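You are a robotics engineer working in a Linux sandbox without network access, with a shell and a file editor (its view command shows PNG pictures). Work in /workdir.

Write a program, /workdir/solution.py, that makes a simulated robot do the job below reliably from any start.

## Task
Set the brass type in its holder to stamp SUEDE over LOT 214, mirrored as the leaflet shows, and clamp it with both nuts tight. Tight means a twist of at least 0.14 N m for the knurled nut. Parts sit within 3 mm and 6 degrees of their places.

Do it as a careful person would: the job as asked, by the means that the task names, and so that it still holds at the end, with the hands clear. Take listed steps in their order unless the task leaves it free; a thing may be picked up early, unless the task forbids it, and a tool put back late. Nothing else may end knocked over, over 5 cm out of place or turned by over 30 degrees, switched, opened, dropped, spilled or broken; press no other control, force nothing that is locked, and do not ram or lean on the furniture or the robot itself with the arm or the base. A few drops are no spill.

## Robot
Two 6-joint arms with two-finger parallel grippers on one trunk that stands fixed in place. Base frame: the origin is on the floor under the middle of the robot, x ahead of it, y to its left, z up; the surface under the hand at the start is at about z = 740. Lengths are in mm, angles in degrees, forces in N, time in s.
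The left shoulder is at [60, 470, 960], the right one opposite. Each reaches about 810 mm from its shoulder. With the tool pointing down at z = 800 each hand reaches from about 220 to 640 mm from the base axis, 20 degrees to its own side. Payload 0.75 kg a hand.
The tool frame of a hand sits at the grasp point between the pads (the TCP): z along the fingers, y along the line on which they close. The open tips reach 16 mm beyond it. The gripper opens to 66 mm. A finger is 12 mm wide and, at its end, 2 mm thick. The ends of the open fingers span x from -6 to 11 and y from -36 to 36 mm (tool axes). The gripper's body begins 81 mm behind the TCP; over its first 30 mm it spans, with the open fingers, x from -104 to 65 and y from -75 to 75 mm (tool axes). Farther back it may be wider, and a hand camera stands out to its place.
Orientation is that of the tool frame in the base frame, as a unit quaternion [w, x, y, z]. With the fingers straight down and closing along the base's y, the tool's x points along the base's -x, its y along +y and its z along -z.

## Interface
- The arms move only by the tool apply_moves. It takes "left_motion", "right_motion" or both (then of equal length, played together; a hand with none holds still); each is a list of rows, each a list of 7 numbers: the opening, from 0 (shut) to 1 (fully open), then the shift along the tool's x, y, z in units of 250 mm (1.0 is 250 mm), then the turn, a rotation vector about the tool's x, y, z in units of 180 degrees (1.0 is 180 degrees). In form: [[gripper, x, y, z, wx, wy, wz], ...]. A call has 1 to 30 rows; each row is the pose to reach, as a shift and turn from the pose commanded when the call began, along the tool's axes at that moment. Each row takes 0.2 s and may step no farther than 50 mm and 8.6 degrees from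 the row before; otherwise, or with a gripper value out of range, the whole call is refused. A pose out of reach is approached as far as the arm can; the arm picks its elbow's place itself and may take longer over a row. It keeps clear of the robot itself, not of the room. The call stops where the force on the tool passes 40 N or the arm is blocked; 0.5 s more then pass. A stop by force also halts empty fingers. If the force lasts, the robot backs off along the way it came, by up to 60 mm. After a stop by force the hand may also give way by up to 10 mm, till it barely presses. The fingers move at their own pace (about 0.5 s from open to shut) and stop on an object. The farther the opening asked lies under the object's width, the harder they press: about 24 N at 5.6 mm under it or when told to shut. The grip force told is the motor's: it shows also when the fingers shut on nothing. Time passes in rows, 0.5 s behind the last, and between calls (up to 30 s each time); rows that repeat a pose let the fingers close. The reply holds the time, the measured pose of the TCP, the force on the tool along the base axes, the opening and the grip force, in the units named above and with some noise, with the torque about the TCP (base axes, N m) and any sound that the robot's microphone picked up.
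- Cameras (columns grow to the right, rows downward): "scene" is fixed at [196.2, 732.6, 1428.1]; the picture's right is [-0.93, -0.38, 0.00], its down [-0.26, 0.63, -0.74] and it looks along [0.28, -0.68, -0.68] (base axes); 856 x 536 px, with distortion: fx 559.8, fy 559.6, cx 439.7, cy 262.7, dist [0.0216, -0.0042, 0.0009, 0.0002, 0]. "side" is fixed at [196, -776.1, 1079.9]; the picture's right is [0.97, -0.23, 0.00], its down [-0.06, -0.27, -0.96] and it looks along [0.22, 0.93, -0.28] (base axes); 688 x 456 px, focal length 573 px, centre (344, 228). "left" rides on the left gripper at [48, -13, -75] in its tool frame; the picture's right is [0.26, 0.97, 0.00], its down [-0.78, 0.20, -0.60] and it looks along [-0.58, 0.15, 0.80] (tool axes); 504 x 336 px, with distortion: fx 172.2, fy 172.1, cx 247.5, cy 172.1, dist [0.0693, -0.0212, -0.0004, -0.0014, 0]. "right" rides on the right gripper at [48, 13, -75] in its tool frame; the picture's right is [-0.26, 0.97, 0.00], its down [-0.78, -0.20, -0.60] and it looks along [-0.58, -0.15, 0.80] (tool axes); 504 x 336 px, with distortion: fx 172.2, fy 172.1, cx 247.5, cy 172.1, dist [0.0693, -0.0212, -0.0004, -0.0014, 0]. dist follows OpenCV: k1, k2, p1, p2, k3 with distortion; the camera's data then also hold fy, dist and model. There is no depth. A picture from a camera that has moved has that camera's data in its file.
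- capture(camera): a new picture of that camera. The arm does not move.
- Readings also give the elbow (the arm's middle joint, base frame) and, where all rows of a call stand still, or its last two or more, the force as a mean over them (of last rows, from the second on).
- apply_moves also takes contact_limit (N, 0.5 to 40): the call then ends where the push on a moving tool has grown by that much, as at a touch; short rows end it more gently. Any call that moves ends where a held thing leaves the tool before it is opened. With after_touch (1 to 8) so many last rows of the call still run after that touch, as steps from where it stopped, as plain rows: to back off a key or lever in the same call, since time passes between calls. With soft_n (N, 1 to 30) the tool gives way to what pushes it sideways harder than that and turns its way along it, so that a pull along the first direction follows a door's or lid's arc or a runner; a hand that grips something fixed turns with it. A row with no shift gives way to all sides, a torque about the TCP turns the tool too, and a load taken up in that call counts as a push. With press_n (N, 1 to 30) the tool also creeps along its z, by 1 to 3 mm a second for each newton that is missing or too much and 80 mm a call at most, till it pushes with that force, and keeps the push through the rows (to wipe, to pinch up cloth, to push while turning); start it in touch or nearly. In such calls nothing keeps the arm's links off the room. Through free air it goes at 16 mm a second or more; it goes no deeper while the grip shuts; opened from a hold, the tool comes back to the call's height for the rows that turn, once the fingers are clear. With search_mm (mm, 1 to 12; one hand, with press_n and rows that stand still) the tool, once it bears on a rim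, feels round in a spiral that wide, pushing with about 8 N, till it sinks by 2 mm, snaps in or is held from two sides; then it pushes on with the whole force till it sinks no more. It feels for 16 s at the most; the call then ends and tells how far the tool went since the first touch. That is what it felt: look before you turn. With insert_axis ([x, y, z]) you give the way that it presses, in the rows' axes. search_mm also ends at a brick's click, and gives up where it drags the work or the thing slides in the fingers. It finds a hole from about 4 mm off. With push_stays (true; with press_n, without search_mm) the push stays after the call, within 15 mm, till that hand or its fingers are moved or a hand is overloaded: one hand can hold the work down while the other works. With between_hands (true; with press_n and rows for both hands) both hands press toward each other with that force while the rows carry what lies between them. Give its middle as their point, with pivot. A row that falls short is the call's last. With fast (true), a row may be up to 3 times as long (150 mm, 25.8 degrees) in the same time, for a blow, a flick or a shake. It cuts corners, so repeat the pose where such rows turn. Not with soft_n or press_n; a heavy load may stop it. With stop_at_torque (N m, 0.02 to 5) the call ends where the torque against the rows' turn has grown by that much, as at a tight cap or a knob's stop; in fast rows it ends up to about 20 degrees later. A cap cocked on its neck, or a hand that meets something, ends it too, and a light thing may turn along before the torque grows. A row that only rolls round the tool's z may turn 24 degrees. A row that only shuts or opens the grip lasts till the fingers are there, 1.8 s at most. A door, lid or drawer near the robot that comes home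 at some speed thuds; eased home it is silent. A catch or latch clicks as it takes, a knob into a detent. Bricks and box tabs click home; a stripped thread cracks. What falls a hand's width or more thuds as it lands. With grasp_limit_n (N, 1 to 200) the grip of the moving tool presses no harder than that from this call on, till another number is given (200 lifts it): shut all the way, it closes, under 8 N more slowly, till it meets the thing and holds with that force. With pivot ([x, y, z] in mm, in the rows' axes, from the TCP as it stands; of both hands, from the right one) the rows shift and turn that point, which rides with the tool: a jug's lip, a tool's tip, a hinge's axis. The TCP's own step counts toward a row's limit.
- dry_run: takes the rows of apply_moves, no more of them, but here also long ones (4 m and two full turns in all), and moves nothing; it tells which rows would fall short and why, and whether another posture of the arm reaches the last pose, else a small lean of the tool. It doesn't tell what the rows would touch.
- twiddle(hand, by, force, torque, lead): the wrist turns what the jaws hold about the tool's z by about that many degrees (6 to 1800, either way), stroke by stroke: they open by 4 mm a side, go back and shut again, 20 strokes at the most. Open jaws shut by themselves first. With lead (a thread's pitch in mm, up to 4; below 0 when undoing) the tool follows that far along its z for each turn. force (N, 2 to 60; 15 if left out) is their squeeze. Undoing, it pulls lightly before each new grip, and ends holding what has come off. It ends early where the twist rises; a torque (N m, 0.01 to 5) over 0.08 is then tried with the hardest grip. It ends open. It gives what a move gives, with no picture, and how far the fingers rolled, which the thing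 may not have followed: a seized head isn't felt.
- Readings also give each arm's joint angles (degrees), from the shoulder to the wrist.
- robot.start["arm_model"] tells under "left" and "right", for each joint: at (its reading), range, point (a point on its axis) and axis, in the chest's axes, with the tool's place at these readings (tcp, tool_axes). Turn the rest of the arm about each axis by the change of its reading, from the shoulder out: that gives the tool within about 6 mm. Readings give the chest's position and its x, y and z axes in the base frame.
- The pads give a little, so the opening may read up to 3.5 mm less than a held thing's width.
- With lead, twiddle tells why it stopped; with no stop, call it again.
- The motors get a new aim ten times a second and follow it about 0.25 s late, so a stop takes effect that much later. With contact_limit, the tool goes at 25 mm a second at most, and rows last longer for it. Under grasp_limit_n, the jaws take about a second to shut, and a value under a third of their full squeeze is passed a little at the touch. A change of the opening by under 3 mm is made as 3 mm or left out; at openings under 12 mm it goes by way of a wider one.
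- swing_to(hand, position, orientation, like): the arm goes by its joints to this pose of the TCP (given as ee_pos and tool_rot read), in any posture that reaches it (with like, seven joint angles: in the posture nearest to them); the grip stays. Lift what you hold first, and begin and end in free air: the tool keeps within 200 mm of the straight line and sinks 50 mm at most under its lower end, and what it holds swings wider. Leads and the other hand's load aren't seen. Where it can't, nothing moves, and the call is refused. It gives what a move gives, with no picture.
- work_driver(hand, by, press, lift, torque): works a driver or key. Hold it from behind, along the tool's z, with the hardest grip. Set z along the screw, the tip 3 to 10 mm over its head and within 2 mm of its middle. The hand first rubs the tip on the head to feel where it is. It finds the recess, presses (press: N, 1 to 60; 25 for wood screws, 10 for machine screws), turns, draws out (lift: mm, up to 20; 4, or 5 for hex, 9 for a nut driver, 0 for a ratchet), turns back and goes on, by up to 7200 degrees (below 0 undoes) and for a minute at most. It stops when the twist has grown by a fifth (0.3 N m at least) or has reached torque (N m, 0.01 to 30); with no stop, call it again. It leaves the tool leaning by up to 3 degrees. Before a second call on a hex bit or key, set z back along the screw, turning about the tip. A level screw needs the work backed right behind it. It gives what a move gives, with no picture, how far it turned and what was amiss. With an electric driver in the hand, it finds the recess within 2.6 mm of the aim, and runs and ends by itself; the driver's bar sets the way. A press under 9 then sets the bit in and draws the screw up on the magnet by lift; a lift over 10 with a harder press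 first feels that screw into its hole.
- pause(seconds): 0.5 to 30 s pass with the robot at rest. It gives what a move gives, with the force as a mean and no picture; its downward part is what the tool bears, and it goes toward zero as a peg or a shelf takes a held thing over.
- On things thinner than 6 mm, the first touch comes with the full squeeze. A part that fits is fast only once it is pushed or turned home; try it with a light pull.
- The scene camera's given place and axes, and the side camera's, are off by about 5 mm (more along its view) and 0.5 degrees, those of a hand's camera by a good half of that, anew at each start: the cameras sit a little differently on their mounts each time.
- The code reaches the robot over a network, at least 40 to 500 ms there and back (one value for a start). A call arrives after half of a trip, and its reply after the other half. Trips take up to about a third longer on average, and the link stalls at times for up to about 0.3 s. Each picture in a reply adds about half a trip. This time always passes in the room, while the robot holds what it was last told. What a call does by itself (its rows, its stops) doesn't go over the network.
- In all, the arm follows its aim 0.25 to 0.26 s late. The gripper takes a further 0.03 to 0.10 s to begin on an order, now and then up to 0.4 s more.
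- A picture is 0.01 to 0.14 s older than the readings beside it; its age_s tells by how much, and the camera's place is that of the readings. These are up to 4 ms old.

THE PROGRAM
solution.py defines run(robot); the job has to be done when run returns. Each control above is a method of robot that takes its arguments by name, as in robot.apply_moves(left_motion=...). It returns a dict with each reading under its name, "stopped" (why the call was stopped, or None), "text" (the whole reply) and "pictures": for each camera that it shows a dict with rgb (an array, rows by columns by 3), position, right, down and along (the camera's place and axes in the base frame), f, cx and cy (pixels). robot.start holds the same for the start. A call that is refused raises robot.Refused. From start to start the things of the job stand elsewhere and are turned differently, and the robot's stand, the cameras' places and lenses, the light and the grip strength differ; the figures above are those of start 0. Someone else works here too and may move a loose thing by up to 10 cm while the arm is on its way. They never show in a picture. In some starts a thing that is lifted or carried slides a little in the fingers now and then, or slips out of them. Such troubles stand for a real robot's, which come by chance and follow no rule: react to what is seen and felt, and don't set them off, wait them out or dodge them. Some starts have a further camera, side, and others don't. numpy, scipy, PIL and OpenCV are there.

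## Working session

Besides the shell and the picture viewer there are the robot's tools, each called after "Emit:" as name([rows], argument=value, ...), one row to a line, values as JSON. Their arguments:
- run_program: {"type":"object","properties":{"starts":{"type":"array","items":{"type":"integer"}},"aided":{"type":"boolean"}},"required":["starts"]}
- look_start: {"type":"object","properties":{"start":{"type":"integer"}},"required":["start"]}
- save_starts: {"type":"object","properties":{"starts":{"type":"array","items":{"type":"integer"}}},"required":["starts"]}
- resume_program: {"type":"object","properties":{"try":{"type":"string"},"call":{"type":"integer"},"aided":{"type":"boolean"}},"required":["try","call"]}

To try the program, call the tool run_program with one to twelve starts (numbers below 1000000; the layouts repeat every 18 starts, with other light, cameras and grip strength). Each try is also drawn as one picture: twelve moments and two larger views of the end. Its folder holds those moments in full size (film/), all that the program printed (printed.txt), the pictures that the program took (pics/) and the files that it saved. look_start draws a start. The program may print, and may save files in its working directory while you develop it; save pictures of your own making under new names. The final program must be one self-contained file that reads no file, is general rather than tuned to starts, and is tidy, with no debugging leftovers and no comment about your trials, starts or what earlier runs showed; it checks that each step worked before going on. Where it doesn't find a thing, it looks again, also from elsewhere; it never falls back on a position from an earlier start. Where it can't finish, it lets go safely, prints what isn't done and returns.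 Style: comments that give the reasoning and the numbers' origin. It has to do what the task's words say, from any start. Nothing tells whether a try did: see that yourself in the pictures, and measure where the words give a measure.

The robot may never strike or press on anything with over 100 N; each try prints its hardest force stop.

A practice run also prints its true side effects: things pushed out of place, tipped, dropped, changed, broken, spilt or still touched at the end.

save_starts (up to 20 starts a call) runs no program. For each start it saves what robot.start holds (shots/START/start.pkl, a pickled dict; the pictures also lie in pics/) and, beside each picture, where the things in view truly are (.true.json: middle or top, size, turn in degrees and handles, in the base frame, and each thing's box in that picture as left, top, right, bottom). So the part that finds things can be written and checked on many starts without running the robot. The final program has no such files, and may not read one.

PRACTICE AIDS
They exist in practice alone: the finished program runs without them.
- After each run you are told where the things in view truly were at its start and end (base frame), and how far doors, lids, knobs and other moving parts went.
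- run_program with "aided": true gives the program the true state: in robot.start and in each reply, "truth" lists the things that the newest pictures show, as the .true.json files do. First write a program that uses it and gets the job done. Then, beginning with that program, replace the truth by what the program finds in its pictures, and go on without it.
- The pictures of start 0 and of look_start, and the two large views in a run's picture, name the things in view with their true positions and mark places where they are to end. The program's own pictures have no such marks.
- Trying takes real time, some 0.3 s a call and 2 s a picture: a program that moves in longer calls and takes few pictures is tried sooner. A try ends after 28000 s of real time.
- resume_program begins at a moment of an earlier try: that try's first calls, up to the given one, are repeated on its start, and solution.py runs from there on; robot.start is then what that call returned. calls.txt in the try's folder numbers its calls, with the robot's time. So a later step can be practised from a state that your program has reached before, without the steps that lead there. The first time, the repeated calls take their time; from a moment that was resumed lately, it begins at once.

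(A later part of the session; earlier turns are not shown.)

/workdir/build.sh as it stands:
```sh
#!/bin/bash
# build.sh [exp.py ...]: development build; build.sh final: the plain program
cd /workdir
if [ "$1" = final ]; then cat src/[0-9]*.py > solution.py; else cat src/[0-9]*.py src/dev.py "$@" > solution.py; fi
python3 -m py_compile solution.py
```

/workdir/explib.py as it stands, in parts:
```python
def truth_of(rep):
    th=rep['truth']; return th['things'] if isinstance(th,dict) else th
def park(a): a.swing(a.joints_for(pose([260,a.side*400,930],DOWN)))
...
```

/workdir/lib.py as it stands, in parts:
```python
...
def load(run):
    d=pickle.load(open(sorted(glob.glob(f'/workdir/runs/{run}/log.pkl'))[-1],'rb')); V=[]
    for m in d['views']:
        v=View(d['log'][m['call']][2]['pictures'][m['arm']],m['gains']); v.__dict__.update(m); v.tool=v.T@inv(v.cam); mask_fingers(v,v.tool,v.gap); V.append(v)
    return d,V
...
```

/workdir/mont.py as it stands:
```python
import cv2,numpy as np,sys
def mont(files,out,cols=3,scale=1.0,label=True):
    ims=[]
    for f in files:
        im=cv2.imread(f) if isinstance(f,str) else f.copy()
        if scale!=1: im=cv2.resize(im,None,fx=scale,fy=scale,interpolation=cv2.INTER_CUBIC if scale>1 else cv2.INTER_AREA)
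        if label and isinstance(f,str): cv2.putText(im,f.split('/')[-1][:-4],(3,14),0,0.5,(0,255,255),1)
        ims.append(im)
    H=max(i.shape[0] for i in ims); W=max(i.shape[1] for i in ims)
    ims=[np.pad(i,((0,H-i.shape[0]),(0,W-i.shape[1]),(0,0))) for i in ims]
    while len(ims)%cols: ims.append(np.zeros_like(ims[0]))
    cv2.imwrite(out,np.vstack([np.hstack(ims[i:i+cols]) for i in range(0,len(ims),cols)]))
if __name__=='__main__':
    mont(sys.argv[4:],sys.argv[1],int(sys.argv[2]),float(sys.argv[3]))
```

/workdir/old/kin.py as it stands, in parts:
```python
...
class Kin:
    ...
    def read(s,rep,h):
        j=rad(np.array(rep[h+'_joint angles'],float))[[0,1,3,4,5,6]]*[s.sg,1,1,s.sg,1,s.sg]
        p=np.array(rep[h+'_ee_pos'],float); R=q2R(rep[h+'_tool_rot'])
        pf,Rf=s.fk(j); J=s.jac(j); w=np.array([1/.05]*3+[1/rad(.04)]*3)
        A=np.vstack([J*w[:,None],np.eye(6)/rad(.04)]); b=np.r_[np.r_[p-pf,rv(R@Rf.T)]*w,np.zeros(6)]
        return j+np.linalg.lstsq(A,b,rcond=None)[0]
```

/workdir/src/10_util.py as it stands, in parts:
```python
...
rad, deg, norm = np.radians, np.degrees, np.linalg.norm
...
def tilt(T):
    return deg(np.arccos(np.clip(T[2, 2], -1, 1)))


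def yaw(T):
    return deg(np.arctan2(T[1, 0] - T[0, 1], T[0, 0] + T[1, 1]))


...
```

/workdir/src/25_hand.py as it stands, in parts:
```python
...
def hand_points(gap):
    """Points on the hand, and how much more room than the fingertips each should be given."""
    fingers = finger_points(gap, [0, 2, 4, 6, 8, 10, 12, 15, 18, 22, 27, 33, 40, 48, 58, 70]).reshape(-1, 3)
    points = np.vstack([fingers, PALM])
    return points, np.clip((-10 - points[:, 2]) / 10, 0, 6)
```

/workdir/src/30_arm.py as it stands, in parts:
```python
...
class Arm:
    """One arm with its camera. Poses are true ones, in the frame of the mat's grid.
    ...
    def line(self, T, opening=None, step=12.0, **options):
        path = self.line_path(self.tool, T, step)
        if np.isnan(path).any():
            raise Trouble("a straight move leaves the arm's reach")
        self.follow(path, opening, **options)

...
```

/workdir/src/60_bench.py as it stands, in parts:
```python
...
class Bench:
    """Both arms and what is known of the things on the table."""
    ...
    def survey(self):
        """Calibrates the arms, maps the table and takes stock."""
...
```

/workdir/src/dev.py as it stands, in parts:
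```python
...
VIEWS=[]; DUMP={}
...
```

```bash
cd /workdir && cat src/55_layout.py src/60_bench.py src/dev.py lib.py explib.py survey.py
```

```text
# ---------------------------------------------------------------- the bench's layout

def leaflet_shape():
    """An A3 sheet that leans back by 16 degrees, as a wedge: x back, y up, z along its edge."""
    wedge = Prism(np.array([[-4.0, 0], [140, 0], [140, 300], [78, 300]]), -213, 213)
    return Shape([wedge], [wedge.edges(50)])


class Layout:
    """The mat and what stays where it is on it, found in pictures from above."""

    def __init__(self, views):
        eyes = np.array([view.eye for view in views])
        plan = Plan(eyes.min(0)[:2] - [120, 200], eyes.max(0)[:2] + [420, 200], 2.0)
        x, y = plan.xy.transpose(2, 0, 1)

        mat = plan.painted(views, "mat", MAT_Z)
        parts, _ = ndimage.label(ndimage.binary_opening(mat > 0.6, iterations=2))
        areas = np.bincount(parts.ravel())
        cells = plan.xy[(areas[parts] > 0.1 * areas[1:].max(initial=0)) & (parts > 0)]
        if len(cells) < 10000:
            raise Trouble("the mat is not in view")
        self.low, self.high = np.percentile(cells, [0.3, 99.7], axis=0) + [[-1], [1]]
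        self.middle = (self.low + self.high) / 2
        on_mat = (abs(plan.xy - self.middle) < (self.high - self.low) / 2).all(-1)

        # The leaflet's white front edge is 420 mm long, with mat before it and at both ends.
        paper = plan.painted(views, "grey", MAT_Z + 3)
        front, score = plan.best_place(
            [(paper, 1, 0, 14, -210, 210), (paper, -1, -12, 0, -210, 210),
             (paper, -0.25, 0, 14, 210, 230), (paper, -0.25, 0, 14, -230, -210)],
            np.arange(-15, 15.1), on_mat & (x > self.middle[0]), MAT_Z)
        if score < 0.4:
            raise Trouble("the leaflet is not in view")
        self.leaflet = Thing("leaflet", front @ pose(R=about(X, 90)), leaflet_shape())
        self.front = front

        wood = plan.painted(views, "wood", BOARD_TOP, self.leaflet)
        self.boards = []
        for side in (1, -1):
            T, score = plan.best_place([(wood, 1, -55, 55, -106, 106)], np.arange(-15, 15.1),
                                       on_mat & ((y - self.middle[1]) * side > 0), BOARD_TOP)
            if score > 0.6:
                board = box(-55, 55, -106, 106, MAT_Z - BOARD_TOP, 0)
                shape = Shape([board], [outline_marks(board.outline, 0, 5)])
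                self.boards.append(Thing("board", refine(views, shape, T, FLAT)[0], shape))

        # The wall, and the neighbours' places: low things in front, their leaflets behind.
        (x0, y0), (x1, y1) = self.low, self.high
        blocks = [box(x1, x1 + 300, y0 - 600, y1 + 600, 0, 2000)]
        for start, end in ((y0 - 600, y0 - 75), (y1 + 55, y1 + 600)):
            blocks += [box(x0, x1, start, end, 0, MAT_Z + 60), box(x0 + 300, x1, start, end, 0, MAT_Z + 320)]
        self.fixtures = [self.leaflet, *self.boards,
                         *(Thing("room", np.eye(4), Shape([b], [b.edges(999)])) for b in blocks)]

    def workspace(self, plan, beyond=0):
        """The cells on the mat, or just beside it, that the leaflet leaves free."""
        local = apply(inv(self.front), plan.at_height(MAT_Z))
        return ((plan.xy > self.low + [6, -beyond]).all(-1) & (plan.xy < self.high - [30, -beyond]).all(-1)
                & ((local[..., 0] < -12) | (abs(local[..., 1]) > 220)))

    def inside_board(self, xy):
        """How far points lie within a board's outline; negative outside."""
        return np.max([-board.beside(xy) for board in self.boards] + [np.full(np.shape(xy)[:-1], -99)], axis=0)

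    def grounds(self, xy):
        """The heights on which something at about xy may rest."""
        depth = self.inside_board(xy)
        return [MAT_Z] * int(depth < 12) + [BOARD_TOP] * int(depth > -12)

    def find_holder(self, views):
        plan = Plan(self.low, self.high, 2.0)
        red, grey = (plan.painted(views, name, HOLDER_TOP, self.leaflet) for name in ("red", "grey"))
        T, score = plan.best_place([(red, 1, -40, 40, -43, -35), (grey, 0.5, -95, 95, -30, 38)],
                                   range(0, 360, 5), self.workspace(plan), HOLDER_TOP)
        T, match = refine(views, SHAPES["holder"], T, FLAT)
        return Thing("holder", T, score=match) if score > 0.6 else None

    def find_bar(self, views):
        plan = Plan(self.low, self.high, 2.0)
        z = MAT_Z + 18.5                # on its rest
        blue = plan.painted(views, "blue", z, self.leaflet)
        T, score = plan.best_place([(blue, 2, -95, 95, -10, 10), (blue, -1, -105, 105, -20, 20)],
                                   range(0, 180, 3), self.workspace(plan), z)
        T, match = refine(views, SHAPES["bar"], T, FLAT)
        return Thing("bar", T, score=match) if score > 0.4 else None


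# ---------------------------------------------------------------- moving about and looking

TRAVEL_Z = MAT_Z + 48       # 6 mm over the tallest loose thing: type set in the holder
KIND = {**{name: "type" for name in SORTS}, "type": "type", "spacer": "spacer", "nut": "nut"}
STOCK = {"type": 13, "nut": 2, "spacer": 1}     # 11 sorts for the job and 2 spares


class Bench:
    """Both arms and what is known of the things on the table."""

    def __init__(self, robot):
        self.robot = robot
        self.arms = [Arm(robot, "left"), Arm(robot, "right")]
        self.layout = self.holder = self.bar = self.rest = None
        self.loose = []         # types, spacer and nuts that lie about
        self.fitted = []        # what is in or on the holder
        self.active = None      # the one arm that is not parked
        self.held = None        # what it holds, posed in its tool frame
        self.random = np.random.default_rng(0)

    # ---- keeping clear

    def obstacles(self, skip=()):
        things = [*self.layout.fixtures, self.holder, self.bar, self.rest, *self.loose, *self.fitted]
        return [thing for thing in things if thing and thing not in skip]

    def room(self, poses, gap, skip=(), load=None, floor=MAT_Z):
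        """The least clearance (mm, up to 20) of the hand and its load at each of the tool poses."""
        local, extra = hand_points(gap)
        if load is not None:
            local, extra = np.vstack([local, load]), np.r_[extra, np.zeros(len(load))]
        poses = np.reshape(poses, (-1, 4, 4))
        points = local @ poses[:, :3, :3].transpose(0, 2, 1) + poses[:, None, :3, 3]
        least = (points[..., 2] - extra).min(1) - floor
        low, high = points.min((0, 1)), points.max((0, 1))
        for thing in self.obstacles(skip):
            a, b = thing.corners.min(0) - 26, thing.corners.max(0) + 26
            if (a < high).all() and (b > low).all():
                rows, columns = np.nonzero(((points > a) & (points < b)).all(-1))
                np.minimum.at(least, rows, thing.distance(points[rows, columns]) - extra[columns])
        return np.minimum(least, 20)

    def load_points(self):
        return self.held and apply(self.held.T, self.held.shape.marks[::3, :3])

    def hover(self, T, load=None, gap=OPEN):
        """The pose straight over T from which the hand may travel."""
        points = hand_points(gap)[0] if load is None else np.vstack([hand_points(gap)[0], load])
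        return shifted(T, Z * max(TRAVEL_Z + 4 - apply(T, points)[:, 2].min(), 0))

    def use(self, arm):
        if self.active not in (None, arm):
            self.park(self.active)
        self.active = arm

    def park(self, arm):
        """Out to its own side, clear of the other arm and of the job."""
        goal = pose([250, arm.side * 410, 930], DOWN)
        if self.layout:
            self.travel(arm, goal, OPEN, ease=False)
        else:
            arm.swing(arm.joints_for(goal), OPEN, ease=False)
        self.active = None

    def travel(self, arm, goal, opening=None, ease=True):
        """Goes to a pose in free air by the lowest clear way, so that a slipping load falls little."""
        self.use(arm)
        load, gap = self.load_points(), max(arm.gap, opening or 0)
        start = arm.tool
        ends = self.room([start, goal], gap, load=load, floor=TRAVEL_Z - 6)
        for back, lift in itertools.product((0, 60, 140), (0, 15, 35, 70, 120)):
            A, B = (shifted(T, lift * Z + back * unit(np.array([250, arm.shoulder[1] / 2, T[2, 3]]) - T[:3, 3]))
                    for T in (start, goal))
            if min(arm.slack(A) - min(arm.slack(start), 0), arm.slack(B)) < -2:
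                continue
            legs = [arm.swing_path(arm.joints_for(A), arm.joints_for(B))]
            if lift or back:
                legs = [arm.line_path(start, A, 30), *legs, arm.line_path(B, goal, 25)]
            path = np.vstack(legs)
            if np.isnan(path).any():
                continue
            clear = self.room([arm.tool_at(q) for q in path], gap, load=load, floor=TRAVEL_Z - 6)
            if clear.min() > min(6, ends.min() - 1):
                return arm.follow(path, opening, ease)
        raise Trouble("no clear way for the arm")

    # ---- pictures

    def look_at(self, target, distance=110, earlier=()):
        """A picture of a point from about that far, from another side than the earlier views."""
        count, options = 1500, []
        for arm in self.arms:
            uniform = self.random.uniform
            R = Rotation.from_euler("zyz", np.c_[uniform(-180, 180, count), uniform(0, 42, count),
                                                 uniform(-180, 180, count)], True).as_matrix() @ DOWN
            # The fingers hide the picture's lower half.
            ray = np.c_[uniform(-0.5, 0.5, count), uniform(-0.62, -0.3, count), np.ones(count)]
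            ray = np.einsum("nij,nj->ni", R @ arm.camera[:3, :3], unit(ray))
            far = distance * uniform(1, 2, count)
            poses = np.tile(np.eye(4), (count, 1, 1))
            poses[:, :3, :3], poses[:, :3, 3] = R, target - ray * far[:, None] - R @ arm.camera[:3, 3]
            cost = (1.5 * far / distance + 6 * (ray[:, 2] + 0.85) ** 2 + 0.5 * (arm is not self.active)
                    + 0.3 * abs(arm.joints_for(poses) - arm.q).max(1))
            for view in earlier:
                cost += 2 * np.exp(-np.sum((ray - unit(target - view.eye)) ** 2, 1) / 0.3)
            usable = (arm.slack(poses) > 3) & (poses[:, 2, 3] > TRAVEL_Z + 18) & (ray[:, 2] < -0.55)
            options += [(cost[k], arm, poses[k]) for k in np.flatnonzero(usable)]
        for _, arm, T in sorted(options, key=lambda option: option[0])[:300]:
            if self.room(T, OPEN, floor=TRAVEL_Z - 6) > 8:
                self.travel(arm, T, OPEN)
                return arm.look()
        raise Trouble("no place to look from")

    def look_round(self, target, distance, count, views=()):
        views = list(views)
        for _ in range(count):
            views.append(self.look_at(target, distance, views))
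        return views

    def mat_middle(self):
        """Roughly where the mat lies sideways, from the first pictures."""
        ys = []
        for arm in self.arms:
            view = View(self.robot.start["pictures"][arm.name], arm.gains)
            pixels = np.argwhere(view.classes["mat"])[::20, ::-1]
            if len(pixels):
                rays = unit(view.rays(pixels)) @ view.T[:3, :3].T
                rays = rays[rays[:, 2] < -0.4]
                ys.extend(view.eye[1] + rays[:, 1] * (MAT_Z - view.eye[2]) / rays[:, 2])
        return np.percentile(ys, [1, 99]).mean() if ys else 0.0

    def sweep(self, arm, middle):
        """Pictures of an arm's half of the mat; the turns of the wrist also calibrate the arm."""
        self.use(arm)
        views = []
        for x, out, z, spin, lean in ((340, 330, 890, 0, 0), (390, 300, 880, 25, 25), (420, 250, 870, 100, 0),
                                      (350, 190, 880, -20, 0), (400, 150, 890, -35, 25), (330, 40, 880, 20, 0),
                                      (400, 30, 900, 0, 25), (410, 140, 870, -90, 10), (420, 320, 870, -140, 0)):
            T = pose([x, middle + arm.side * out, z], about(Z, spin * arm.side) @ about(Y, -lean) @ DOWN)
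            for _ in range(14):
                if arm.slack(T) > 1:
                    arm.swing(arm.joints_for(T), OPEN, ease=False)
                    views.append(arm.look())
                    break
                T = shifted(T, 15 * unit((arm.shoulder - T[:3, 3]) * [1, 1, 0]))
        if len(arm.sightings) < 4:
            raise Trouble(f"the {arm.name} camera cannot make out the mat's grid")
        for view in views:
            arm.place(view)
        return views

    def survey(self):
        """Calibrates the arms, maps the table and takes stock."""
        left, right = self.arms
        middle = self.mat_middle()
        for arm in self.arms:
            arm.resync()
        self.park(right)
        first = self.sweep(left, middle)
        right.fit[13:15] = left.fit[13:15]
        second = self.sweep(right, middle)
        self.agree(first, second)
        views = first + second
        self.layout = Layout(views)
        self.find_fixed(views)
        for y in (self.layout.low[1] + 90, self.layout.high[1] - 90):       # beside the leaflet
            views.append(self.look_at(np.array([self.layout.high[0] - 130, y, MAT_Z]), 190))
        self.take_stock(views)

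    def agree(self, first, second):
        """The grid repeats every 50 mm: shifts the right arm's frame to where both see the same."""
        eyes = np.array([view.eye[:2] for view in first + second]).mean(0)
        plan = Plan(eyes - [100, 250], eyes + [300, 250], 5.0)
        a, b = ([plan.painted(views, name, MAT_Z + 10) for name in ("wood", "red", "gold", "blue")]
                for views in (first, second))
        steps = max(itertools.product((-1, 0, 1), repeat=2),
                    key=lambda s: np.sum(a * np.roll(b, (10 * s[1], 10 * s[0]), (1, 2))))
        self.arms[1].fit[13:15] += 50 * np.array(steps)
        for view in second:
            self.arms[1].place(view)

    def find_fixed(self, views):
        self.holder = self.layout.find_holder(views)
        self.bar = self.layout.find_bar(views)
        if not self.holder or not self.bar:
            raise Trouble("the holder or the bar is not in view")
        rest = box(-104, 104, -20, 20, -18.5, -14), box(-60, 60, -20, 20, -18.5, -2.5)
        self.rest = Thing("rest", self.bar.T, Shape(rest, [rest[0].edges(50)]))

    # ---- taking stock

    def recognise(self, views, kind, xy):
        """What the views show of that kind near xy, or None."""
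        grounds = self.layout.grounds(xy)
        if kind == "type":
            thing = max((read_face(views, pose([*xy, ground + 13]), range(0, 360, 10), FLAT)
                         for ground in grounds), key=lambda thing: thing.score)
            if thing.score > 0.9:
                return thing
        if min(norm(view.eye - [*xy, MAT_Z]) for view in views) > 240:
            return None
        thing = find_posture(views, kind, xy, grounds)
        if kind == "type":
            read = read_face(views, thing.T, (0, 180), (2, 2, 2, 5, 5, 5))
            if read.score > 0.85:
                return read
        return thing if thing.score > 0.27 else None

    def inspect(self, kind, xy):
        """Looks closely, from further sides as long as there is doubt."""
        views = []
        for count in (2, 1, 1):
            views = self.look_round(np.array([*xy, MAT_Z + 14]), 110, count, views)
            thing = self.recognise(views, kind, xy)
            if thing and (thing.score > 0.9 or (len(views) > 2 and thing.score > 0.4)):
                break
        return thing

    def note(self, thing):
        """Adds a thing to the stock, in place of what was thought to be there."""
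        self.loose = [other for other in self.loose if norm(other.at - thing.at) > 11] + [thing]

    def take_stock(self, views):
        plan = Plan(self.layout.low - [30, 80], self.layout.high + [0, 80], 2.0)
        free = self.layout.workspace(plan, 45)
        for thing in (self.holder, self.bar):
            free &= thing.beside(plan.xy) > 5
        self.loose = []
        for kind, material, heights, least in (("type", "gold", (12,), 0.1), ("nut", "black", (5, 15), 0.15),
                                               ("spacer", "grey", (9, 20, 30), 0.06)):
            shares = [plan.painted(views, material, MAT_Z + z, self.layout.leaflet) for z in heights]
            spots = plan.spots(shares, free, least)[:STOCK[kind] + 6]
            doubtful = []
            for xy in spots:
                near = sorted(views, key=lambda view: norm(view.eye - [*xy, MAT_Z]))
                near = [view for view in near if view.sees(view.pixels([[*xy, MAT_Z + 20]]))[0]][:4]
                thing = kind == "type" and near and self.recognise(near, kind, xy)
                if thing and thing.score > 0.9 and tilt(thing.T) < 5:
                    self.note(thing)
                else:
                    doubtful.append(xy)
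            for xy in doubtful:
                if sum(KIND[thing.name] == kind for thing in self.loose) >= STOCK[kind]:
                    break
                if all(norm(other.at[:2] - xy) > 14 for other in self.loose):
                    thing = self.inspect(kind, xy)
                    if thing:
                        self.note(thing)

# ---- development only
import pickle, time, traceback
np.set_printoptions(precision=2,suppress=True,linewidth=170)
class Spy:
    def __init__(s,r): s.r=r; s.start=r.start; s.Refused=r.Refused; s.log=[('start',{},r.start)]; s.truth=r.start.get('truth')
    def __getattr__(s,name):
        def call(**kw):
            rep=getattr(s.r,name)(**kw); s.log.append((name,kw,rep)); return rep
        return call
VIEWS=[]; DUMP={}
_look=Arm.look
def look(self,*a,**k):
    v=_look(self,*a,**k); v.call=len(self.robot.log)-1; v.gap=self.gap; v.cam=self.camera; VIEWS.append(v); return v
Arm.look=look
def dump(spy):
    vs=[dict(call=v.call,T=v.T,arm=v.arm.name,gains=v.arm.gains,gap=v.gap,cam=v.arm.camera,q=v.q,located=v.located,tag=getattr(v,'tag',None)) for v in VIEWS]
    fits={v.arm.name:v.arm.fit for v in VIEWS}
    pickle.dump(dict(log=spy.log,views=vs,fits=fits,dump=DUMP),open('log.pkl','wb'))
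def run(robot):
    spy=Spy(robot)
    try: main(spy)
    finally: dump(spy)
import glob,pickle,sys,json,time
for f in sorted(glob.glob('/workdir/src/[0-9]*.py')): exec(compile(open(f).read(),f,'exec'))
from mont import mont
np.set_printoptions(precision=2,suppress=True,linewidth=170)
def load(run):
    d=pickle.load(open(sorted(glob.glob(f'/workdir/runs/{run}/log.pkl'))[-1],'rb')); V=[]
    for m in d['views']:
        v=View(d['log'][m['call']][2]['pictures'][m['arm']],m['gains']); v.__dict__.update(m); v.tool=v.T@inv(v.cam); mask_fingers(v,v.tool,v.gap); V.append(v)
    return d,V
def bgr(a): return np.ascontiguousarray(np.clip(a,0,255).astype(np.uint8)[...,::-1])
def rect(v,T,x0,x1,y0,y1,s,img=None):
    """plane z=0 of frame T, x to the right, y up"""
    xs,ys=np.arange(x0,x1,s)+s/2,np.arange(y1,y0,-s)-s/2
    P=np.stack([*np.meshgrid(xs,ys),np.zeros((len(ys),len(xs)))],-1)
    return cv2.remap(v.rgb if img is None else img,v.pixels(apply(T,P)).astype(np.float32),None,cv2.INTER_CUBIC)
def gridded(im,x0,x1,y0,y1,s,step=10,gam=1.0,lines=False):
    im=bgr(255*(np.clip(im,0,255)/255)**gam)
    for x in range(int(np.ceil(x0/step))*step,int(x1),step):
        u=int((x-x0)/s); cv2.line(im,(u,0),(u,im.shape[0] if lines else 14),(0,200,255) if x==0 else (0,200,0),1); cv2.putText(im,str(x),(u+1,10),0,.33,(0,0,255))
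    for y in range(int(np.ceil(y0/step))*step,int(y1),step):
        u=int((y1-y)/s); cv2.line(im,(0,u),(im.shape[1] if lines else 14,u),(0,200,255) if y==0 else (0,200,0),1); cv2.putText(im,str(y),(0,u-1),0,.33,(0,0,255))
    return im
def stack(vs,T,x0,x1,y0,y1,s,pw=2):
    acc=0;W=0
    xs,ys=np.arange(x0,x1,s)+s/2,np.arange(y1,y0,-s)-s/2
    P=apply(T,np.stack([*np.meshgrid(xs,ys),np.zeros((len(ys),len(xs)))],-1))
    for v in vs:
        uv=v.pixels(P).astype(np.float32); d=v.eye-P; r=norm(d,axis=-1)
        w=v.sees(uv)*(np.maximum(d@T[:3,2],0)/r**2*100)**pw
        acc=acc+w[...,None]*cv2.remap(v.rgb,uv,None,cv2.INTER_CUBIC); W=W+w
    return (acc/(W[...,None]+1e-9)).astype(np.float32)
def facing(v,c,half=24,n=160):
    """virtual upright camera aimed at c"""
    d=unit(c-v.eye); r=unit(np.cross(d,Z)); u=np.cross(r,d)
    return rect(v,pose(c,np.array([r,u,-d]).T),-half,half,-half,half,2*half/n)
def overlay(v,shape,T,half=22,n=220,gam=.7,c=None):
    c=T[:3,3] if c is None else c
    d=unit(c-v.eye); r=unit(np.cross(d,Z)); u=np.cross(r,d); F=pose(c,np.array([r,u,-d]).T)
    im=bgr(255*(np.clip(rect(v,F,-half,half,-half,half,2*half/n),0,255)/255)**gam)
    if shape is None: return im
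    m=shape.marks[~shape.hides(shape.marks[:,:3],apply(inv(T),v.eye))]
    P=apply(inv(F)@T,m[:,:3]); e=apply(inv(F),v.eye); P=P[:,:2]*e[2]/(e[2]-P[:,2:])
    for x,y in P:
        i,j=int((half-y)*n/2/half),int((x+half)*n/2/half)
        if 0<=i<n and 0<=j<n: im[i,j]=(0,0,255) if n<200 else (0,255,0)
    return im
def groups(run):
    d,V=load(run); G={}
    for v in V:
        if v.tag: G.setdefault(tuple(v.tag[1]),[]).append(v)
    out=[]
    for t in d['dump']['truth']:
        c=np.array(t['centre'])+d['dump']['off']
        vs=[v for k in G for v in G[k] if v.tag[0]==t['name'] and norm(np.array(k)-c)<(3 if t['size'][0]<100 else 100)]
        out.append((t,c,vs))
    return out,V
def truth_of(rep):
    th=rep['truth']; return th['things'] if isinstance(th,dict) else th
def park(a): a.swing(a.joints_for(pose([260,a.side*400,930],DOWN)))
def quickcal(arms,ymid):
    for a in arms: a.resync()
    park(arms[1])
    for a in arms:
        s=a.side
        if s<0: a.fit[13:15]=arms[0].fit[13:15]
        for x,dy,yw,lx,ly in [(370,110,0,0,0),(400,230,60,0,15),(420,120,-60,10,-20),(380,200,120,-15,0),(440,130,0,-20,0),(380,260,-100,0,-15),(360,120,30,20,10),(420,200,-30,0,20)]:
            T=pose([x,ymid+s*dy,860],about(X,lx)@about(Y,ly)@about(Z,yw*s)@DOWN)
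            if a.slack(T)<0: continue
            a.swing(a.joints_for(T)); v=a.look()
        print(a.name,len(a.sightings),deg(a.fit[:10]),a.fit[10:])
        park(a)
def box_points(lo,hi): return np.array([[x,y,z] for x in (lo[0],hi[0]) for y in (lo[1],hi[1]) for z in (lo[2],hi[2])],float)
BODYP=np.vstack([box_points((-40,-80,-112),(28,80,-67)),box_points((-106,-25,-135),(-38,25,-81)),box_points((26,-28,-95),(65,28,-60)),box_points((-4,-36,14),(8,36,16))])
def hop(a,T,z=840):
    t=a.tool
    if t[2,3]<z-5: 
        U=pose([*t[:2,3],z],t[:3,:3])
        if a.slack(U)>-3: a.line(U,step=25,ease=False)
        else: a.line(shifted(t,30*Z),step=25,ease=False)
    if T[2,3]<z-5:
        a.swing(a.joints_for(pose([*T[:2,3],z],T[:3,:3])),ease=False); a.line(T,step=20)
    else: a.swing(a.joints_for(T))
import json,pickle,glob
import sys
for s in map(int,sys.argv[1:]):
    th={}
    for c in ['scene','side','left','right']:
        try: d=json.load(open(f'shots/{s}/pics/000_{c}.true.json'))
        except Exception as e: continue
        for t in d['things']:
            th[(t['name'],tuple(t['centre']))]=t
    st=pickle.load(open(f'shots/{s}/start.pkl','rb'))
    print('== start',s,list(st['pictures']),{c:(p['rgb'].shape[:2],p['f']) for c,p in st['pictures'].items()}, st['pictures']['scene']['position'], st['left_ee_pos'],st['right_ee_pos'],st['chest position'])
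    print('  '+'; '.join(f"{t['name'].split()[-1]}{t['size'][0]:.0f} {t['centre'][0]:.0f},{t['centre'][1]:.0f},{t['centre'][2]:.0f} y{t['yaw']:.0f}"+(f" T{t['tilt']}" if t['tilt'] else '') for t in sorted(th.values(),key=lambda t:(t['name'],t['size'][0]))))
```

View /workdir/start0/pics/000_scene.png

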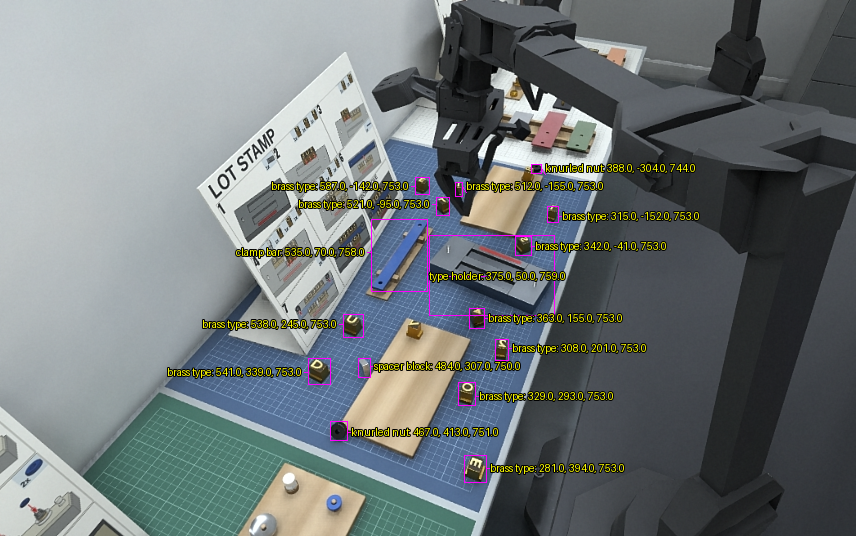

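```bash
cd /workdir && cat > exp5.py <<'EOF'
def report(spy,b):
    tr={}
    for name,kw,rep in spy.log:
        if rep.get('truth'):
            for t in truth_of(rep): tr[(t['name'],tuple(np.round(np.array(t['centre'][:2])/8)))]=t
    tr=list(tr.values())
    h=[t for t in tr if 'holder' in t['name']][0]
    off=b.holder.at-h['centre']; off[2]=0
    hh=[t for t in tr if 'bar' in t['name']][0]; off=b.bar.at-hh['centre']; off[2]=0
    print('off',off,'holder',b.holder.at-off,round(yaw(b.holder.T),1),h['centre'],h['yaw'],round(b.holder.score,2),'bar',round(b.bar.score,2))
    used=set(); line=[]
    for t in tr:
        if t['size'][0]>100: continue
        c=np.array(t['centre'])+off
        th=min(b.loose,key=lambda x:norm(x.at-c)); d=norm(th.at-c)
        if d>6: line.append(f"MISSED {t['name']} {t['centre']}"); continue
        used.add(id(th))
        line.append(f"{th.name}:{t['size'][0]:.0f} d{d:.1f} s{th.score:.2f}"+(f" T{tilt(th.T):.0f}/{t['tilt']}" if t['tilt'] or tilt(th.T)>3 else ''))
    line+=[f'EXTRA {x.name} {x.at-off} {x.score:.2f}' for x in b.loose if id(x) not in used]
    print('; '.join(line))
def main(spy):
    t0=time.process_time()
    b=Bench(spy); b.survey()
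    print('views',len(VIEWS),'located',sum(v.located is not None for v in VIEWS),'sim',b.arms[0].reply['time_s'],b.arms[1].reply['time_s'],'cpu',time.process_time()-t0)
    report(spy,b)
EOF
./build.sh explib.py exp5.py; python3 -c "
import json;d=json.load(open('shots/0/pics/000_scene.true.json'));print(d.keys());print(d['things'][:3])"
```

```text
dict_keys(['time_s', 'things'])
[{'name': 'type holder', 'centre': [375.0, 50.0, 759.0], 'size': [196.0, 86.0, 38.0], 'yaw': -8.0, 'tilt': 0, 'foot_top_z': [740.0, 778.0], 'box': [429, 235, 554, 315]}, {'name': 'brass type', 'centre': [342.0, -41.0, 753.0], 'size': [20.0, 22.0, 26.0], 'yaw': 138.0, 'tilt': 0, 'foot_top_z': [740.0, 766.0], 'box': [515, 236, 531, 255]}, {'name': 'brass type', 'centre': [538.0, 245.0, 753.0], 'size': [22.0, 22.0, 26.0], 'yaw': 177.0, 'tilt': 0, 'foot_top_z': [740.0, 766.0], 'box': [343, 314, 363, 337]}]
```

Emit:
run_program(starts=[0,5,17], aided=true)

```text
start 0: the program crashed; ended at 76 s after 40 calls; force stops 0; side effects: none; picture: runs/013_start0/film.png
truly, at the start (base frame, mm): type holder middle [375.0, 50.0, 759.0], turned -8.0 degrees; brass type middle [342.0, -41.0, 753.0], turned 138.0 degrees; brass type middle [538.0, 245.0, 753.0], turned 177.0 degrees; brass type middle [587.0, -142.0, 753.0], turned -11.0 degrees; brass type middle [541.0, 339.0, 753.0], turned -7.0 degrees; brass type middle [281.0, 394.0, 753.0], turned -89.0 degrees; brass type middle [315.0, -152.0, 753.0], turned -3.0 degrees; brass type middle [329.0, 293.0, 753.0], turned 4.0 degrees; brass type middle [521.0, -95.0, 753.0], turned -120.0 degrees; spacer block middle [484.0, 307.0, 750.0], turned -131.0 degrees; brass type middle [308.0, 201.0, 753.0], turned -166.0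 degrees; brass type middle [512.0, -155.0, 753.0], turned 16.0 degrees; brass type middle [363.0, 155.0, 753.0], turned 41.0 degrees; clamp bar middle [535.0, 70.0, 758.0], turned -90.0 degrees; knurled nut middle [467.0, 413.0, 751.0], turned -118.0 degrees; knurled nut middle [388.0, -304.0, 744.0], turned 95.0 degrees
truly, at the end (base frame, mm): type holder middle [375.0, 50.0, 759.0], turned -8.0 degrees; brass type middle [342.0, -41.0, 753.0], turned 138.0 degrees; brass type middle [538.0, 245.0, 753.0], turned 177.0 degrees; brass type middle [587.0, -142.0, 753.0], turned -11.0 degrees; brass type middle [541.0, 339.0, 753.0], turned -7.0 degrees; brass type middle [281.0, 394.0, 753.0], turned -89.0 degrees; brass type middle [315.0, -152.0, 753.0], turned -3.0 degrees; brass type middle [329.0, 293.0, 753.0], turned 4.0 degrees; brass type middle [521.0, -95.0, 753.0], turned -120.0 degrees; spacer block middle [484.0, 307.0, 750.0], turned -131.0 degrees; brass type middle [308.0, 201.0, 753.0], turned -166.0 degrees; brass type middle [512.0, -155.0, 753.0], turned 16.0 degrees; brass type middle [363.0, 155.0, 753.0], turned 41.0 degrees; clamp bar middle [535.0, 70.0, 758.0], turned -90.0 degrees; knurled nut middle [467.0, 413.0, 751.0], turned -118.0 degrees; knurled nut middle [388.0, -304.0, 744.0], turned 95.0 degrees
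Traceback (most recent call last):
  File "solution.py", line 1355, in run
    try: main(spy)
         ~~~~^^^^^
  File "solution.py", line 1405, in main
    b=Bench(spy); b.survey()
                  ~~~~~~~~^^
  File "solution.py", line 1252, in survey
    views.append(self.look_at(np.array([self.layout.high[0] - 130, y, MAT_Z]), 190))
                 ~~~~~~~~~~~~^^^^^^^^^^^^^^^^^^^^^^^^^^^^^^^^^^^^^^^^^^^^^^^^^^^^^^
  File "solution.py", line 1194, in look_at
    if self.room(T, OPEN, floor=TRAVEL_Z - 6) > 8:
       ~~~~~~~~~^^^^^^^^^^^^^^^^^^^^^^^^^^^^^
  File "solution.py", line 1114, in room
    local, extra = hand_points(gap)
                   ~~~~~~~~~~~^^^^^
  File "solution.py", line 317, in hand_points
    points = np.vstack([fingers, PALM])
ValueError: all the input array dimensions except for the concatenation axis must match exactly, but along dimension 1, the array at index 0 has size 3 and the array at index 1 has size 0

start 5: the program crashed; ended at 70 s after 40 calls; force stops 0; side effects: none; picture: runs/013_start5/film.png
truly, at the start (base frame, mm): type holder middle [490.0, 15.0, 759.0], turned -89.0 degrees; brass type middle [356.0, -193.0, 753.0], turned 36.0 degrees; brass type middle [382.0, 117.0, 753.0], turned -136.0 degrees; brass type middle [487.0, -373.0, 750.0], turned 158.0 degrees; brass type middle [646.0, 319.0, 753.0], turned 124.0 degrees; brass type middle [335.0, 186.0, 753.0], turned 106.0 degrees; brass type middle [442.0, -176.0, 763.0], turned 153.0 degrees; brass type middle [452.0, 196.0, 763.0], turned -104.0 degrees; brass type middle [363.0, 71.0, 753.0], turned -174.0 degrees; spacer block middle [439.0, 357.0, 760.0], turned -102.0 degrees; brass type middle [361.0, 321.0, 753.0], turned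 -54.0 degrees; brass type middle [605.0, -229.0, 753.0], turned 36.0 degrees; brass type middle [417.0, -35.0, 753.0], turned 153.0 degrees; clamp bar middle [591.0, 34.0, 758.0], turned -84.0 degrees; knurled nut middle [603.0, 242.0, 744.0], turned 145.0 degrees; knurled nut middle [580.0, -165.0, 744.0], turned 101.0 degrees
truly, at the end (base frame, mm): type holder middle [490.0, 15.0, 759.0], turned -89.0 degrees; brass type middle [356.0, -193.0, 753.0], turned 36.0 degrees; brass type middle [382.0, 117.0, 753.0], turned -136.0 degrees; brass type middle [487.0, -373.0, 750.0], turned 158.0 degrees; brass type middle [646.0, 319.0, 753.0], turned 124.0 degrees; brass type middle [335.0, 186.0, 753.0], turned 106.0 degrees; brass type middle [442.0, -176.0, 763.0], turned 153.0 degrees; brass type middle [452.0, 196.0, 763.0], turned -104.0 degrees; brass type middle [363.0, 71.0, 753.0], turned -174.0 degrees; spacer block middle [439.0, 357.0, 760.0], turned -102.0 degrees; brass type middle [361.0, 321.0, 753.0], turned -54.0 degrees; brass type middle [605.0, -229.0, 753.0], turned 36.0 degrees; brass type middle [417.0, -35.0, 753.0], turned 153.0 degrees; clamp bar middle [591.0, 34.0, 758.0], turned -84.0 degrees; knurled nut middle [603.0, 242.0, 744.0], turned 145.0 degrees; knurled nut middle [580.0, -165.0, 744.0], turned 101.0 degrees
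Traceback (most recent call last):
  File "solution.py", line 1355, in run
    try: main(spy)
         ~~~~^^^^^
  File "solution.py", line 1405, in main
    b=Bench(spy); b.survey()
                  ~~~~~~~~^^
  File "solution.py", line 1252, in survey
    views.append(self.look_at(np.array([self.layout.high[0] - 130, y, MAT_Z]), 190))
                 ~~~~~~~~~~~~^^^^^^^^^^^^^^^^^^^^^^^^^^^^^^^^^^^^^^^^^^^^^^^^^^^^^^
  File "solution.py", line 1194, in look_at
    if self.room(T, OPEN, floor=TRAVEL_Z - 6) > 8:
       ~~~~~~~~~^^^^^^^^^^^^^^^^^^^^^^^^^^^^^
  File "solution.py", line 1114, in room
    local, extra = hand_points(gap)
                   ~~~~~~~~~~~^^^^^
  File "solution.py", line 317, in hand_points
    points = np.vstack([fingers, PALM])
ValueError: all the input array dimensions except for the concatenation axis must match exactly, but along dimension 1, the array at index 0 has size 3 and the array at index 1 has size 0

start 17: the program crashed; ended at 67 s after 40 calls; force stops 0; side effects: none; picture: runs/013_start17/film.png
truly, at the start (base frame, mm): type holder middle [501.0, 83.0, 759.0], turned 92.0 degrees; brass type middle [421.0, -212.0, 753.0], turned -98.0 degrees; brass type middle [623.0, 258.0, 756.0], turned -142.0 degrees; brass type middle [444.0, -150.0, 753.0], turned -114.0 degrees; brass type middle [422.0, 343.0, 753.0], turned 55.0 degrees; brass type middle [530.0, 373.0, 763.0], turned 89.0 degrees; brass type middle [581.0, -44.0, 753.0], turned 170.0 degrees; brass type middle [388.0, 58.0, 753.0], turned 156.0 degrees; brass type middle [416.0, -73.0, 753.0], turned -92.0 degrees; spacer block middle [567.0, 433.0, 760.0], turned -104.0 degrees; brass type middle [579.0, 94.0, 753.0], turned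 -14.0 degrees; brass type middle [485.0, -56.0, 753.0], turned 88.0 degrees; brass type middle [594.0, -283.0, 763.0], turned 156.0 degrees; clamp bar middle [657.0, 73.0, 758.0], turned -93.0 degrees; knurled nut middle [712.0, 344.0, 744.0], turned -157.0 degrees; knurled nut middle [402.0, -154.0, 744.0], turned 98.0 degrees
truly, at the end (base frame, mm): type holder middle [501.0, 83.0, 759.0], turned 92.0 degrees; brass type middle [421.0, -212.0, 753.0], turned -98.0 degrees; brass type middle [623.0, 258.0, 756.0], turned -142.0 degrees; brass type middle [444.0, -150.0, 753.0], turned -114.0 degrees; brass type middle [422.0, 343.0, 753.0], turned 55.0 degrees; brass type middle [530.0, 373.0, 763.0], turned 89.0 degrees; brass type middle [581.0, -44.0, 753.0], turned 170.0 degrees; brass type middle [388.0, 58.0, 753.0], turned 156.0 degrees; brass type middle [416.0, -73.0, 753.0], turned -92.0 degrees; spacer block middle [567.0, 433.0, 760.0], turned -104.0 degrees; brass type middle [579.0, 94.0, 753.0], turned -14.0 degrees; brass type middle [485.0, -56.0, 753.0], turned 88.0 degrees; brass type middle [594.0, -283.0, 763.0], turned 156.0 degrees; clamp bar middle [657.0, 73.0, 758.0], turned -93.0 degrees; knurled nut middle [712.0, 344.0, 744.0], turned -157.0 degrees; knurled nut middle [402.0, -154.0, 744.0], turned 98.0 degrees
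Traceback (most recent call last):
  File "solution.py", line 1355, in run
    try: main(spy)
         ~~~~^^^^^
  File "solution.py", line 1405, in main
    b=Bench(spy); b.survey()
                  ~~~~~~~~^^
  File "solution.py", line 1252, in survey
    views.append(self.look_at(np.array([self.layout.high[0] - 130, y, MAT_Z]), 190))
                 ~~~~~~~~~~~~^^^^^^^^^^^^^^^^^^^^^^^^^^^^^^^^^^^^^^^^^^^^^^^^^^^^^^
  File "solution.py", line 1194, in look_at
    if self.room(T, OPEN, floor=TRAVEL_Z - 6) > 8:
       ~~~~~~~~~^^^^^^^^^^^^^^^^^^^^^^^^^^^^^
  File "solution.py", line 1114, in room
    local, extra = hand_points(gap)
                   ~~~~~~~~~~~^^^^^
  File "solution.py", line 317, in hand_points
    points = np.vstack([fingers, PALM])
ValueError: all the input array dimensions except for the concatenation axis must match exactly, but along dimension 1, the array at index 0 has size 3 and the array at index 1 has size 0
```

```bash
cd /workdir && python3 - <<'EOF'
s=open('explib.py').read()
s='\n'.join(l for l in s.split('\n') if not l.startswith('def box_points') and not l.startswith('BODYP'))
s=s[:s.index('def park(a)')]
open('explib.py','w').write(s)
EOF
cat > src/dev.py <<'EOF'

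# ---- development only
import pickle, time, traceback, builtins
np.set_printoptions(precision=2,suppress=True,linewidth=170)
class Spy:
    def __init__(s,r): s.r=r; s.start=r.start; s.Refused=r.Refused; s.log=[('start',{},r.start)]; s.truth=r.start.get('truth'); s.now=0
    def __getattr__(s,name):
        def call(**kw):
            rep=getattr(s.r,name)(**kw); s.log.append((name,kw,rep)); s.now=rep.get('time_s',s.now); return rep
        return call
VIEWS=[]; DUMP={}; SPY=[]
def say(*a):
    with open('say.txt','a') as f: builtins.print(f'[{len(SPY[0].log)-1} {SPY[0].now:.0f}s]',*a,file=f)
_look=Arm.look
def look(self,*a,**k):
    v=_look(self,*a,**k); v.call=len(self.robot.log)-1; v.gap=self.gap; v.cam=self.camera; VIEWS.append(v); return v
Arm.look=look
def state_of(b):
    th=lambda t:t and dict(name=t.name,T=t.T,score=t.score,parts=[(p.outline,p.z0,p.z1) for p in t.shape.parts])
    L=b.layout
    return dict(fits=[a.fit.copy() for a in b.arms],sight=[list(a.sightings) for a in b.arms],bias=[a.bias.copy() for a in b.arms],
        layout=L and dict(low=L.low,high=L.high,middle=L.middle,front=L.front,fixtures=[th(t) for t in L.fixtures]),
        holder=th(b.holder),bar=th(b.bar),rest=th(b.rest),loose=[th(t) for t in b.loose],fitted=[th(t) for t in b.fitted])
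def dump(spy):
    vs=[dict(call=v.call,T=v.T,arm=v.arm.name,gains=v.arm.gains,gap=v.gap,cam=v.arm.camera,q=v.q,located=v.located,tag=getattr(v,'tag',None)) for v in VIEWS]
    fits={v.arm.name:v.arm.fit for v in VIEWS}
    pickle.dump(dict(log=spy.log,views=vs,fits=fits,dump=DUMP),open('log.pkl','wb'))
def run(robot):
    spy=Spy(robot); SPY.append(spy)
    try: main(spy)
    except Exception as e:
        say(traceback.format_exc()); builtins.print('EXC',repr(e)[:100])
    finally: dump(spy)
EOF
sed -i 's/    print(/    say(/; s/    report(spy,b)/    DUMP["state"]=state_of(b); report(spy,b)/' exp5.py
./build.sh explib.py exp5.py; python3 - <<'EOF'
exec(open('/workdir/lib.py').read())
print(hand_points(66)[0].shape)
EOF
```

```text
Traceback (most recent call last):
  File "<stdin>", line 2, in <module>
  File "/workdir/src/25_hand.py", line 47, in hand_points
    points = np.vstack([fingers, PALM])
ValueError: all the input array dimensions except for the concatenation axis must match exactly, but along dimension 1, the array at index 0 has size 3 and the array at index 1 has size 0
```

Emit:
run_program(starts=[0,5], aided=true)

```text
start 0: the program ran to its end; ended at 76 s after 40 calls; force stops 0; side effects: none; picture: runs/014_start0/film.png
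truly, at the start (base frame, mm): type holder middle [375.0, 50.0, 759.0], turned -8.0 degrees; brass type middle [342.0, -41.0, 753.0], turned 138.0 degrees; brass type middle [538.0, 245.0, 753.0], turned 177.0 degrees; brass type middle [587.0, -142.0, 753.0], turned -11.0 degrees; brass type middle [541.0, 339.0, 753.0], turned -7.0 degrees; brass type middle [281.0, 394.0, 753.0], turned -89.0 degrees; brass type middle [315.0, -152.0, 753.0], turned -3.0 degrees; brass type middle [329.0, 293.0, 753.0], turned 4.0 degrees; brass type middle [521.0, -95.0, 753.0], turned -120.0 degrees; spacer block middle [484.0, 307.0, 750.0], turned -131.0 degrees; brass type middle [308.0, 201.0, 753.0], turned -166.0 degrees; brass type middle [512.0, -155.0, 753.0], turned 16.0 degrees; brass type middle [363.0, 155.0, 753.0], turned 41.0 degrees; clamp bar middle [535.0, 70.0, 758.0], turned -90.0 degrees; knurled nut middle [467.0, 413.0, 751.0], turned -118.0 degrees; knurled nut middle [388.0, -304.0, 744.0], turned 95.0 degrees
truly, at the end (base frame, mm): type holder middle [375.0, 50.0, 759.0], turned -8.0 degrees; brass type middle [342.0, -41.0, 753.0], turned 138.0 degrees; brass type middle [538.0, 245.0, 753.0], turned 177.0 degrees; brass type middle [587.0, -142.0, 753.0], turned -11.0 degrees; brass type middle [541.0, 339.0, 753.0], turned -7.0 degrees; brass type middle [281.0, 394.0, 753.0], turned -89.0 degrees; brass type middle [315.0, -152.0, 753.0], turned -3.0 degrees; brass type middle [329.0, 293.0, 753.0], turned 4.0 degrees; brass type middle [521.0, -95.0, 753.0], turned -120.0 degrees; spacer block middle [484.0, 307.0, 750.0], turned -131.0 degrees; brass type middle [308.0, 201.0, 753.0], turned -166.0 degrees; brass type middle [512.0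, -155.0, 753.0], turned 16.0 degrees; brass type middle [363.0, 155.0, 753.0], turned 41.0 degrees; clamp bar middle [535.0, 70.0, 758.0], turned -90.0 degrees; knurled nut middle [467.0, 413.0, 751.0], turned -118.0 degrees; knurled nut middle [388.0, -304.0, 744.0], turned 95.0 degrees
EXC ValueError('all the input array dimensions except for the concatenation axis must match exactly, but

start 5: the program ran to its end; ended at 70 s after 40 calls; force stops 0; side effects: none; picture: runs/014_start5/film.png
truly, at the start (base frame, mm): type holder middle [490.0, 15.0, 759.0], turned -89.0 degrees; brass type middle [356.0, -193.0, 753.0], turned 36.0 degrees; brass type middle [382.0, 117.0, 753.0], turned -136.0 degrees; brass type middle [487.0, -373.0, 750.0], turned 158.0 degrees; brass type middle [646.0, 319.0, 753.0], turned 124.0 degrees; brass type middle [335.0, 186.0, 753.0], turned 106.0 degrees; brass type middle [442.0, -176.0, 763.0], turned 153.0 degrees; brass type middle [452.0, 196.0, 763.0], turned -104.0 degrees; brass type middle [363.0, 71.0, 753.0], turned -174.0 degrees; spacer block middle [439.0, 357.0, 760.0], turned -102.0 degrees; brass type middle [361.0, 321.0, 753.0], turned -54.0 degrees; brass type middle [605.0, -229.0, 753.0], turned 36.0 degrees; brass type middle [417.0, -35.0, 753.0], turned 153.0 degrees; clamp bar middle [591.0, 34.0, 758.0], turned -84.0 degrees; knurled nut middle [603.0, 242.0, 744.0], turned 145.0 degrees; knurled nut middle [580.0, -165.0, 744.0], turned 101.0 degrees
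truly, at the end (base frame, mm): type holder middle [490.0, 15.0, 759.0], turned -89.0 degrees; brass type middle [356.0, -193.0, 753.0], turned 36.0 degrees; brass type middle [382.0, 117.0, 753.0], turned -136.0 degrees; brass type middle [487.0, -373.0, 750.0], turned 158.0 degrees; brass type middle [646.0, 319.0, 753.0], turned 124.0 degrees; brass type middle [335.0, 186.0, 753.0], turned 106.0 degrees; brass type middle [442.0, -176.0, 763.0], turned 153.0 degrees; brass type middle [452.0, 196.0, 763.0], turned -104.0 degrees; brass type middle [363.0, 71.0, 753.0], turned -174.0 degrees; spacer block middle [439.0, 357.0, 760.0], turned -102.0 degrees; brass type middle [361.0, 321.0, 753.0], turned -54.0 degrees; brass type middle [605.0, -229.0, 753.0], turned 36.0 degrees; brass type middle [417.0, -35.0, 753.0], turned 153.0 degrees; clamp bar middle [591.0, 34.0, 758.0], turned -84.0 degrees; knurled nut middle [603.0, 242.0, 744.0], turned 145.0 degrees; knurled nut middle [580.0, -165.0, 744.0], turned 101.0 degrees
EXC ValueError('all the input array dimensions except for the concatenation axis must match exactly, but
```

```bash
cd /workdir && tail -n 12 runs/014*/say.txt
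```

```text
==> runs/014_start0/say.txt <==
    if self.room(T, OPEN, floor=TRAVEL_Z - 6) > 8:
       ~~~~~~~~~^^^^^^^^^^^^^^^^^^^^^^^^^^^^^
  File "solution.py", line 1114, in room
    local, extra = hand_points(gap)
                   ~~~~~~~~~~~^^^^^
  File "solution.py", line 317, in hand_points
    points = np.vstack([fingers, PALM])
    return _nx.concatenate(arrs, 0, dtype=dtype, casting=casting)
           ~~~~~~~~~~~~~~~^^^^^^^^^^^^^^^^^^^^^^^^^^^^^^^^^^^^^^^
ValueError: all the input array dimensions except for the concatenation axis must match exactly, but along dimension 1, the array at index 0 has size 3 and the array at index 1 has size 0


==> runs/014_start5/say.txt <==
    if self.room(T, OPEN, floor=TRAVEL_Z - 6) > 8:
       ~~~~~~~~~^^^^^^^^^^^^^^^^^^^^^^^^^^^^^
  File "solution.py", line 1114, in room
    local, extra = hand_points(gap)
                   ~~~~~~~~~~~^^^^^
  File "solution.py", line 317, in hand_points
    points = np.vstack([fingers, PALM])
    return _nx.concatenate(arrs, 0, dtype=dtype, casting=casting)
           ~~~~~~~~~~~~~~~^^^^^^^^^^^^^^^^^^^^^^^^^^^^^^^^^^^^^^^
ValueError: all the input array dimensions except for the concatenation axis must match exactly, but along dimension 1, the array at index 0 has size 3 and the array at index 1 has size 0
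```

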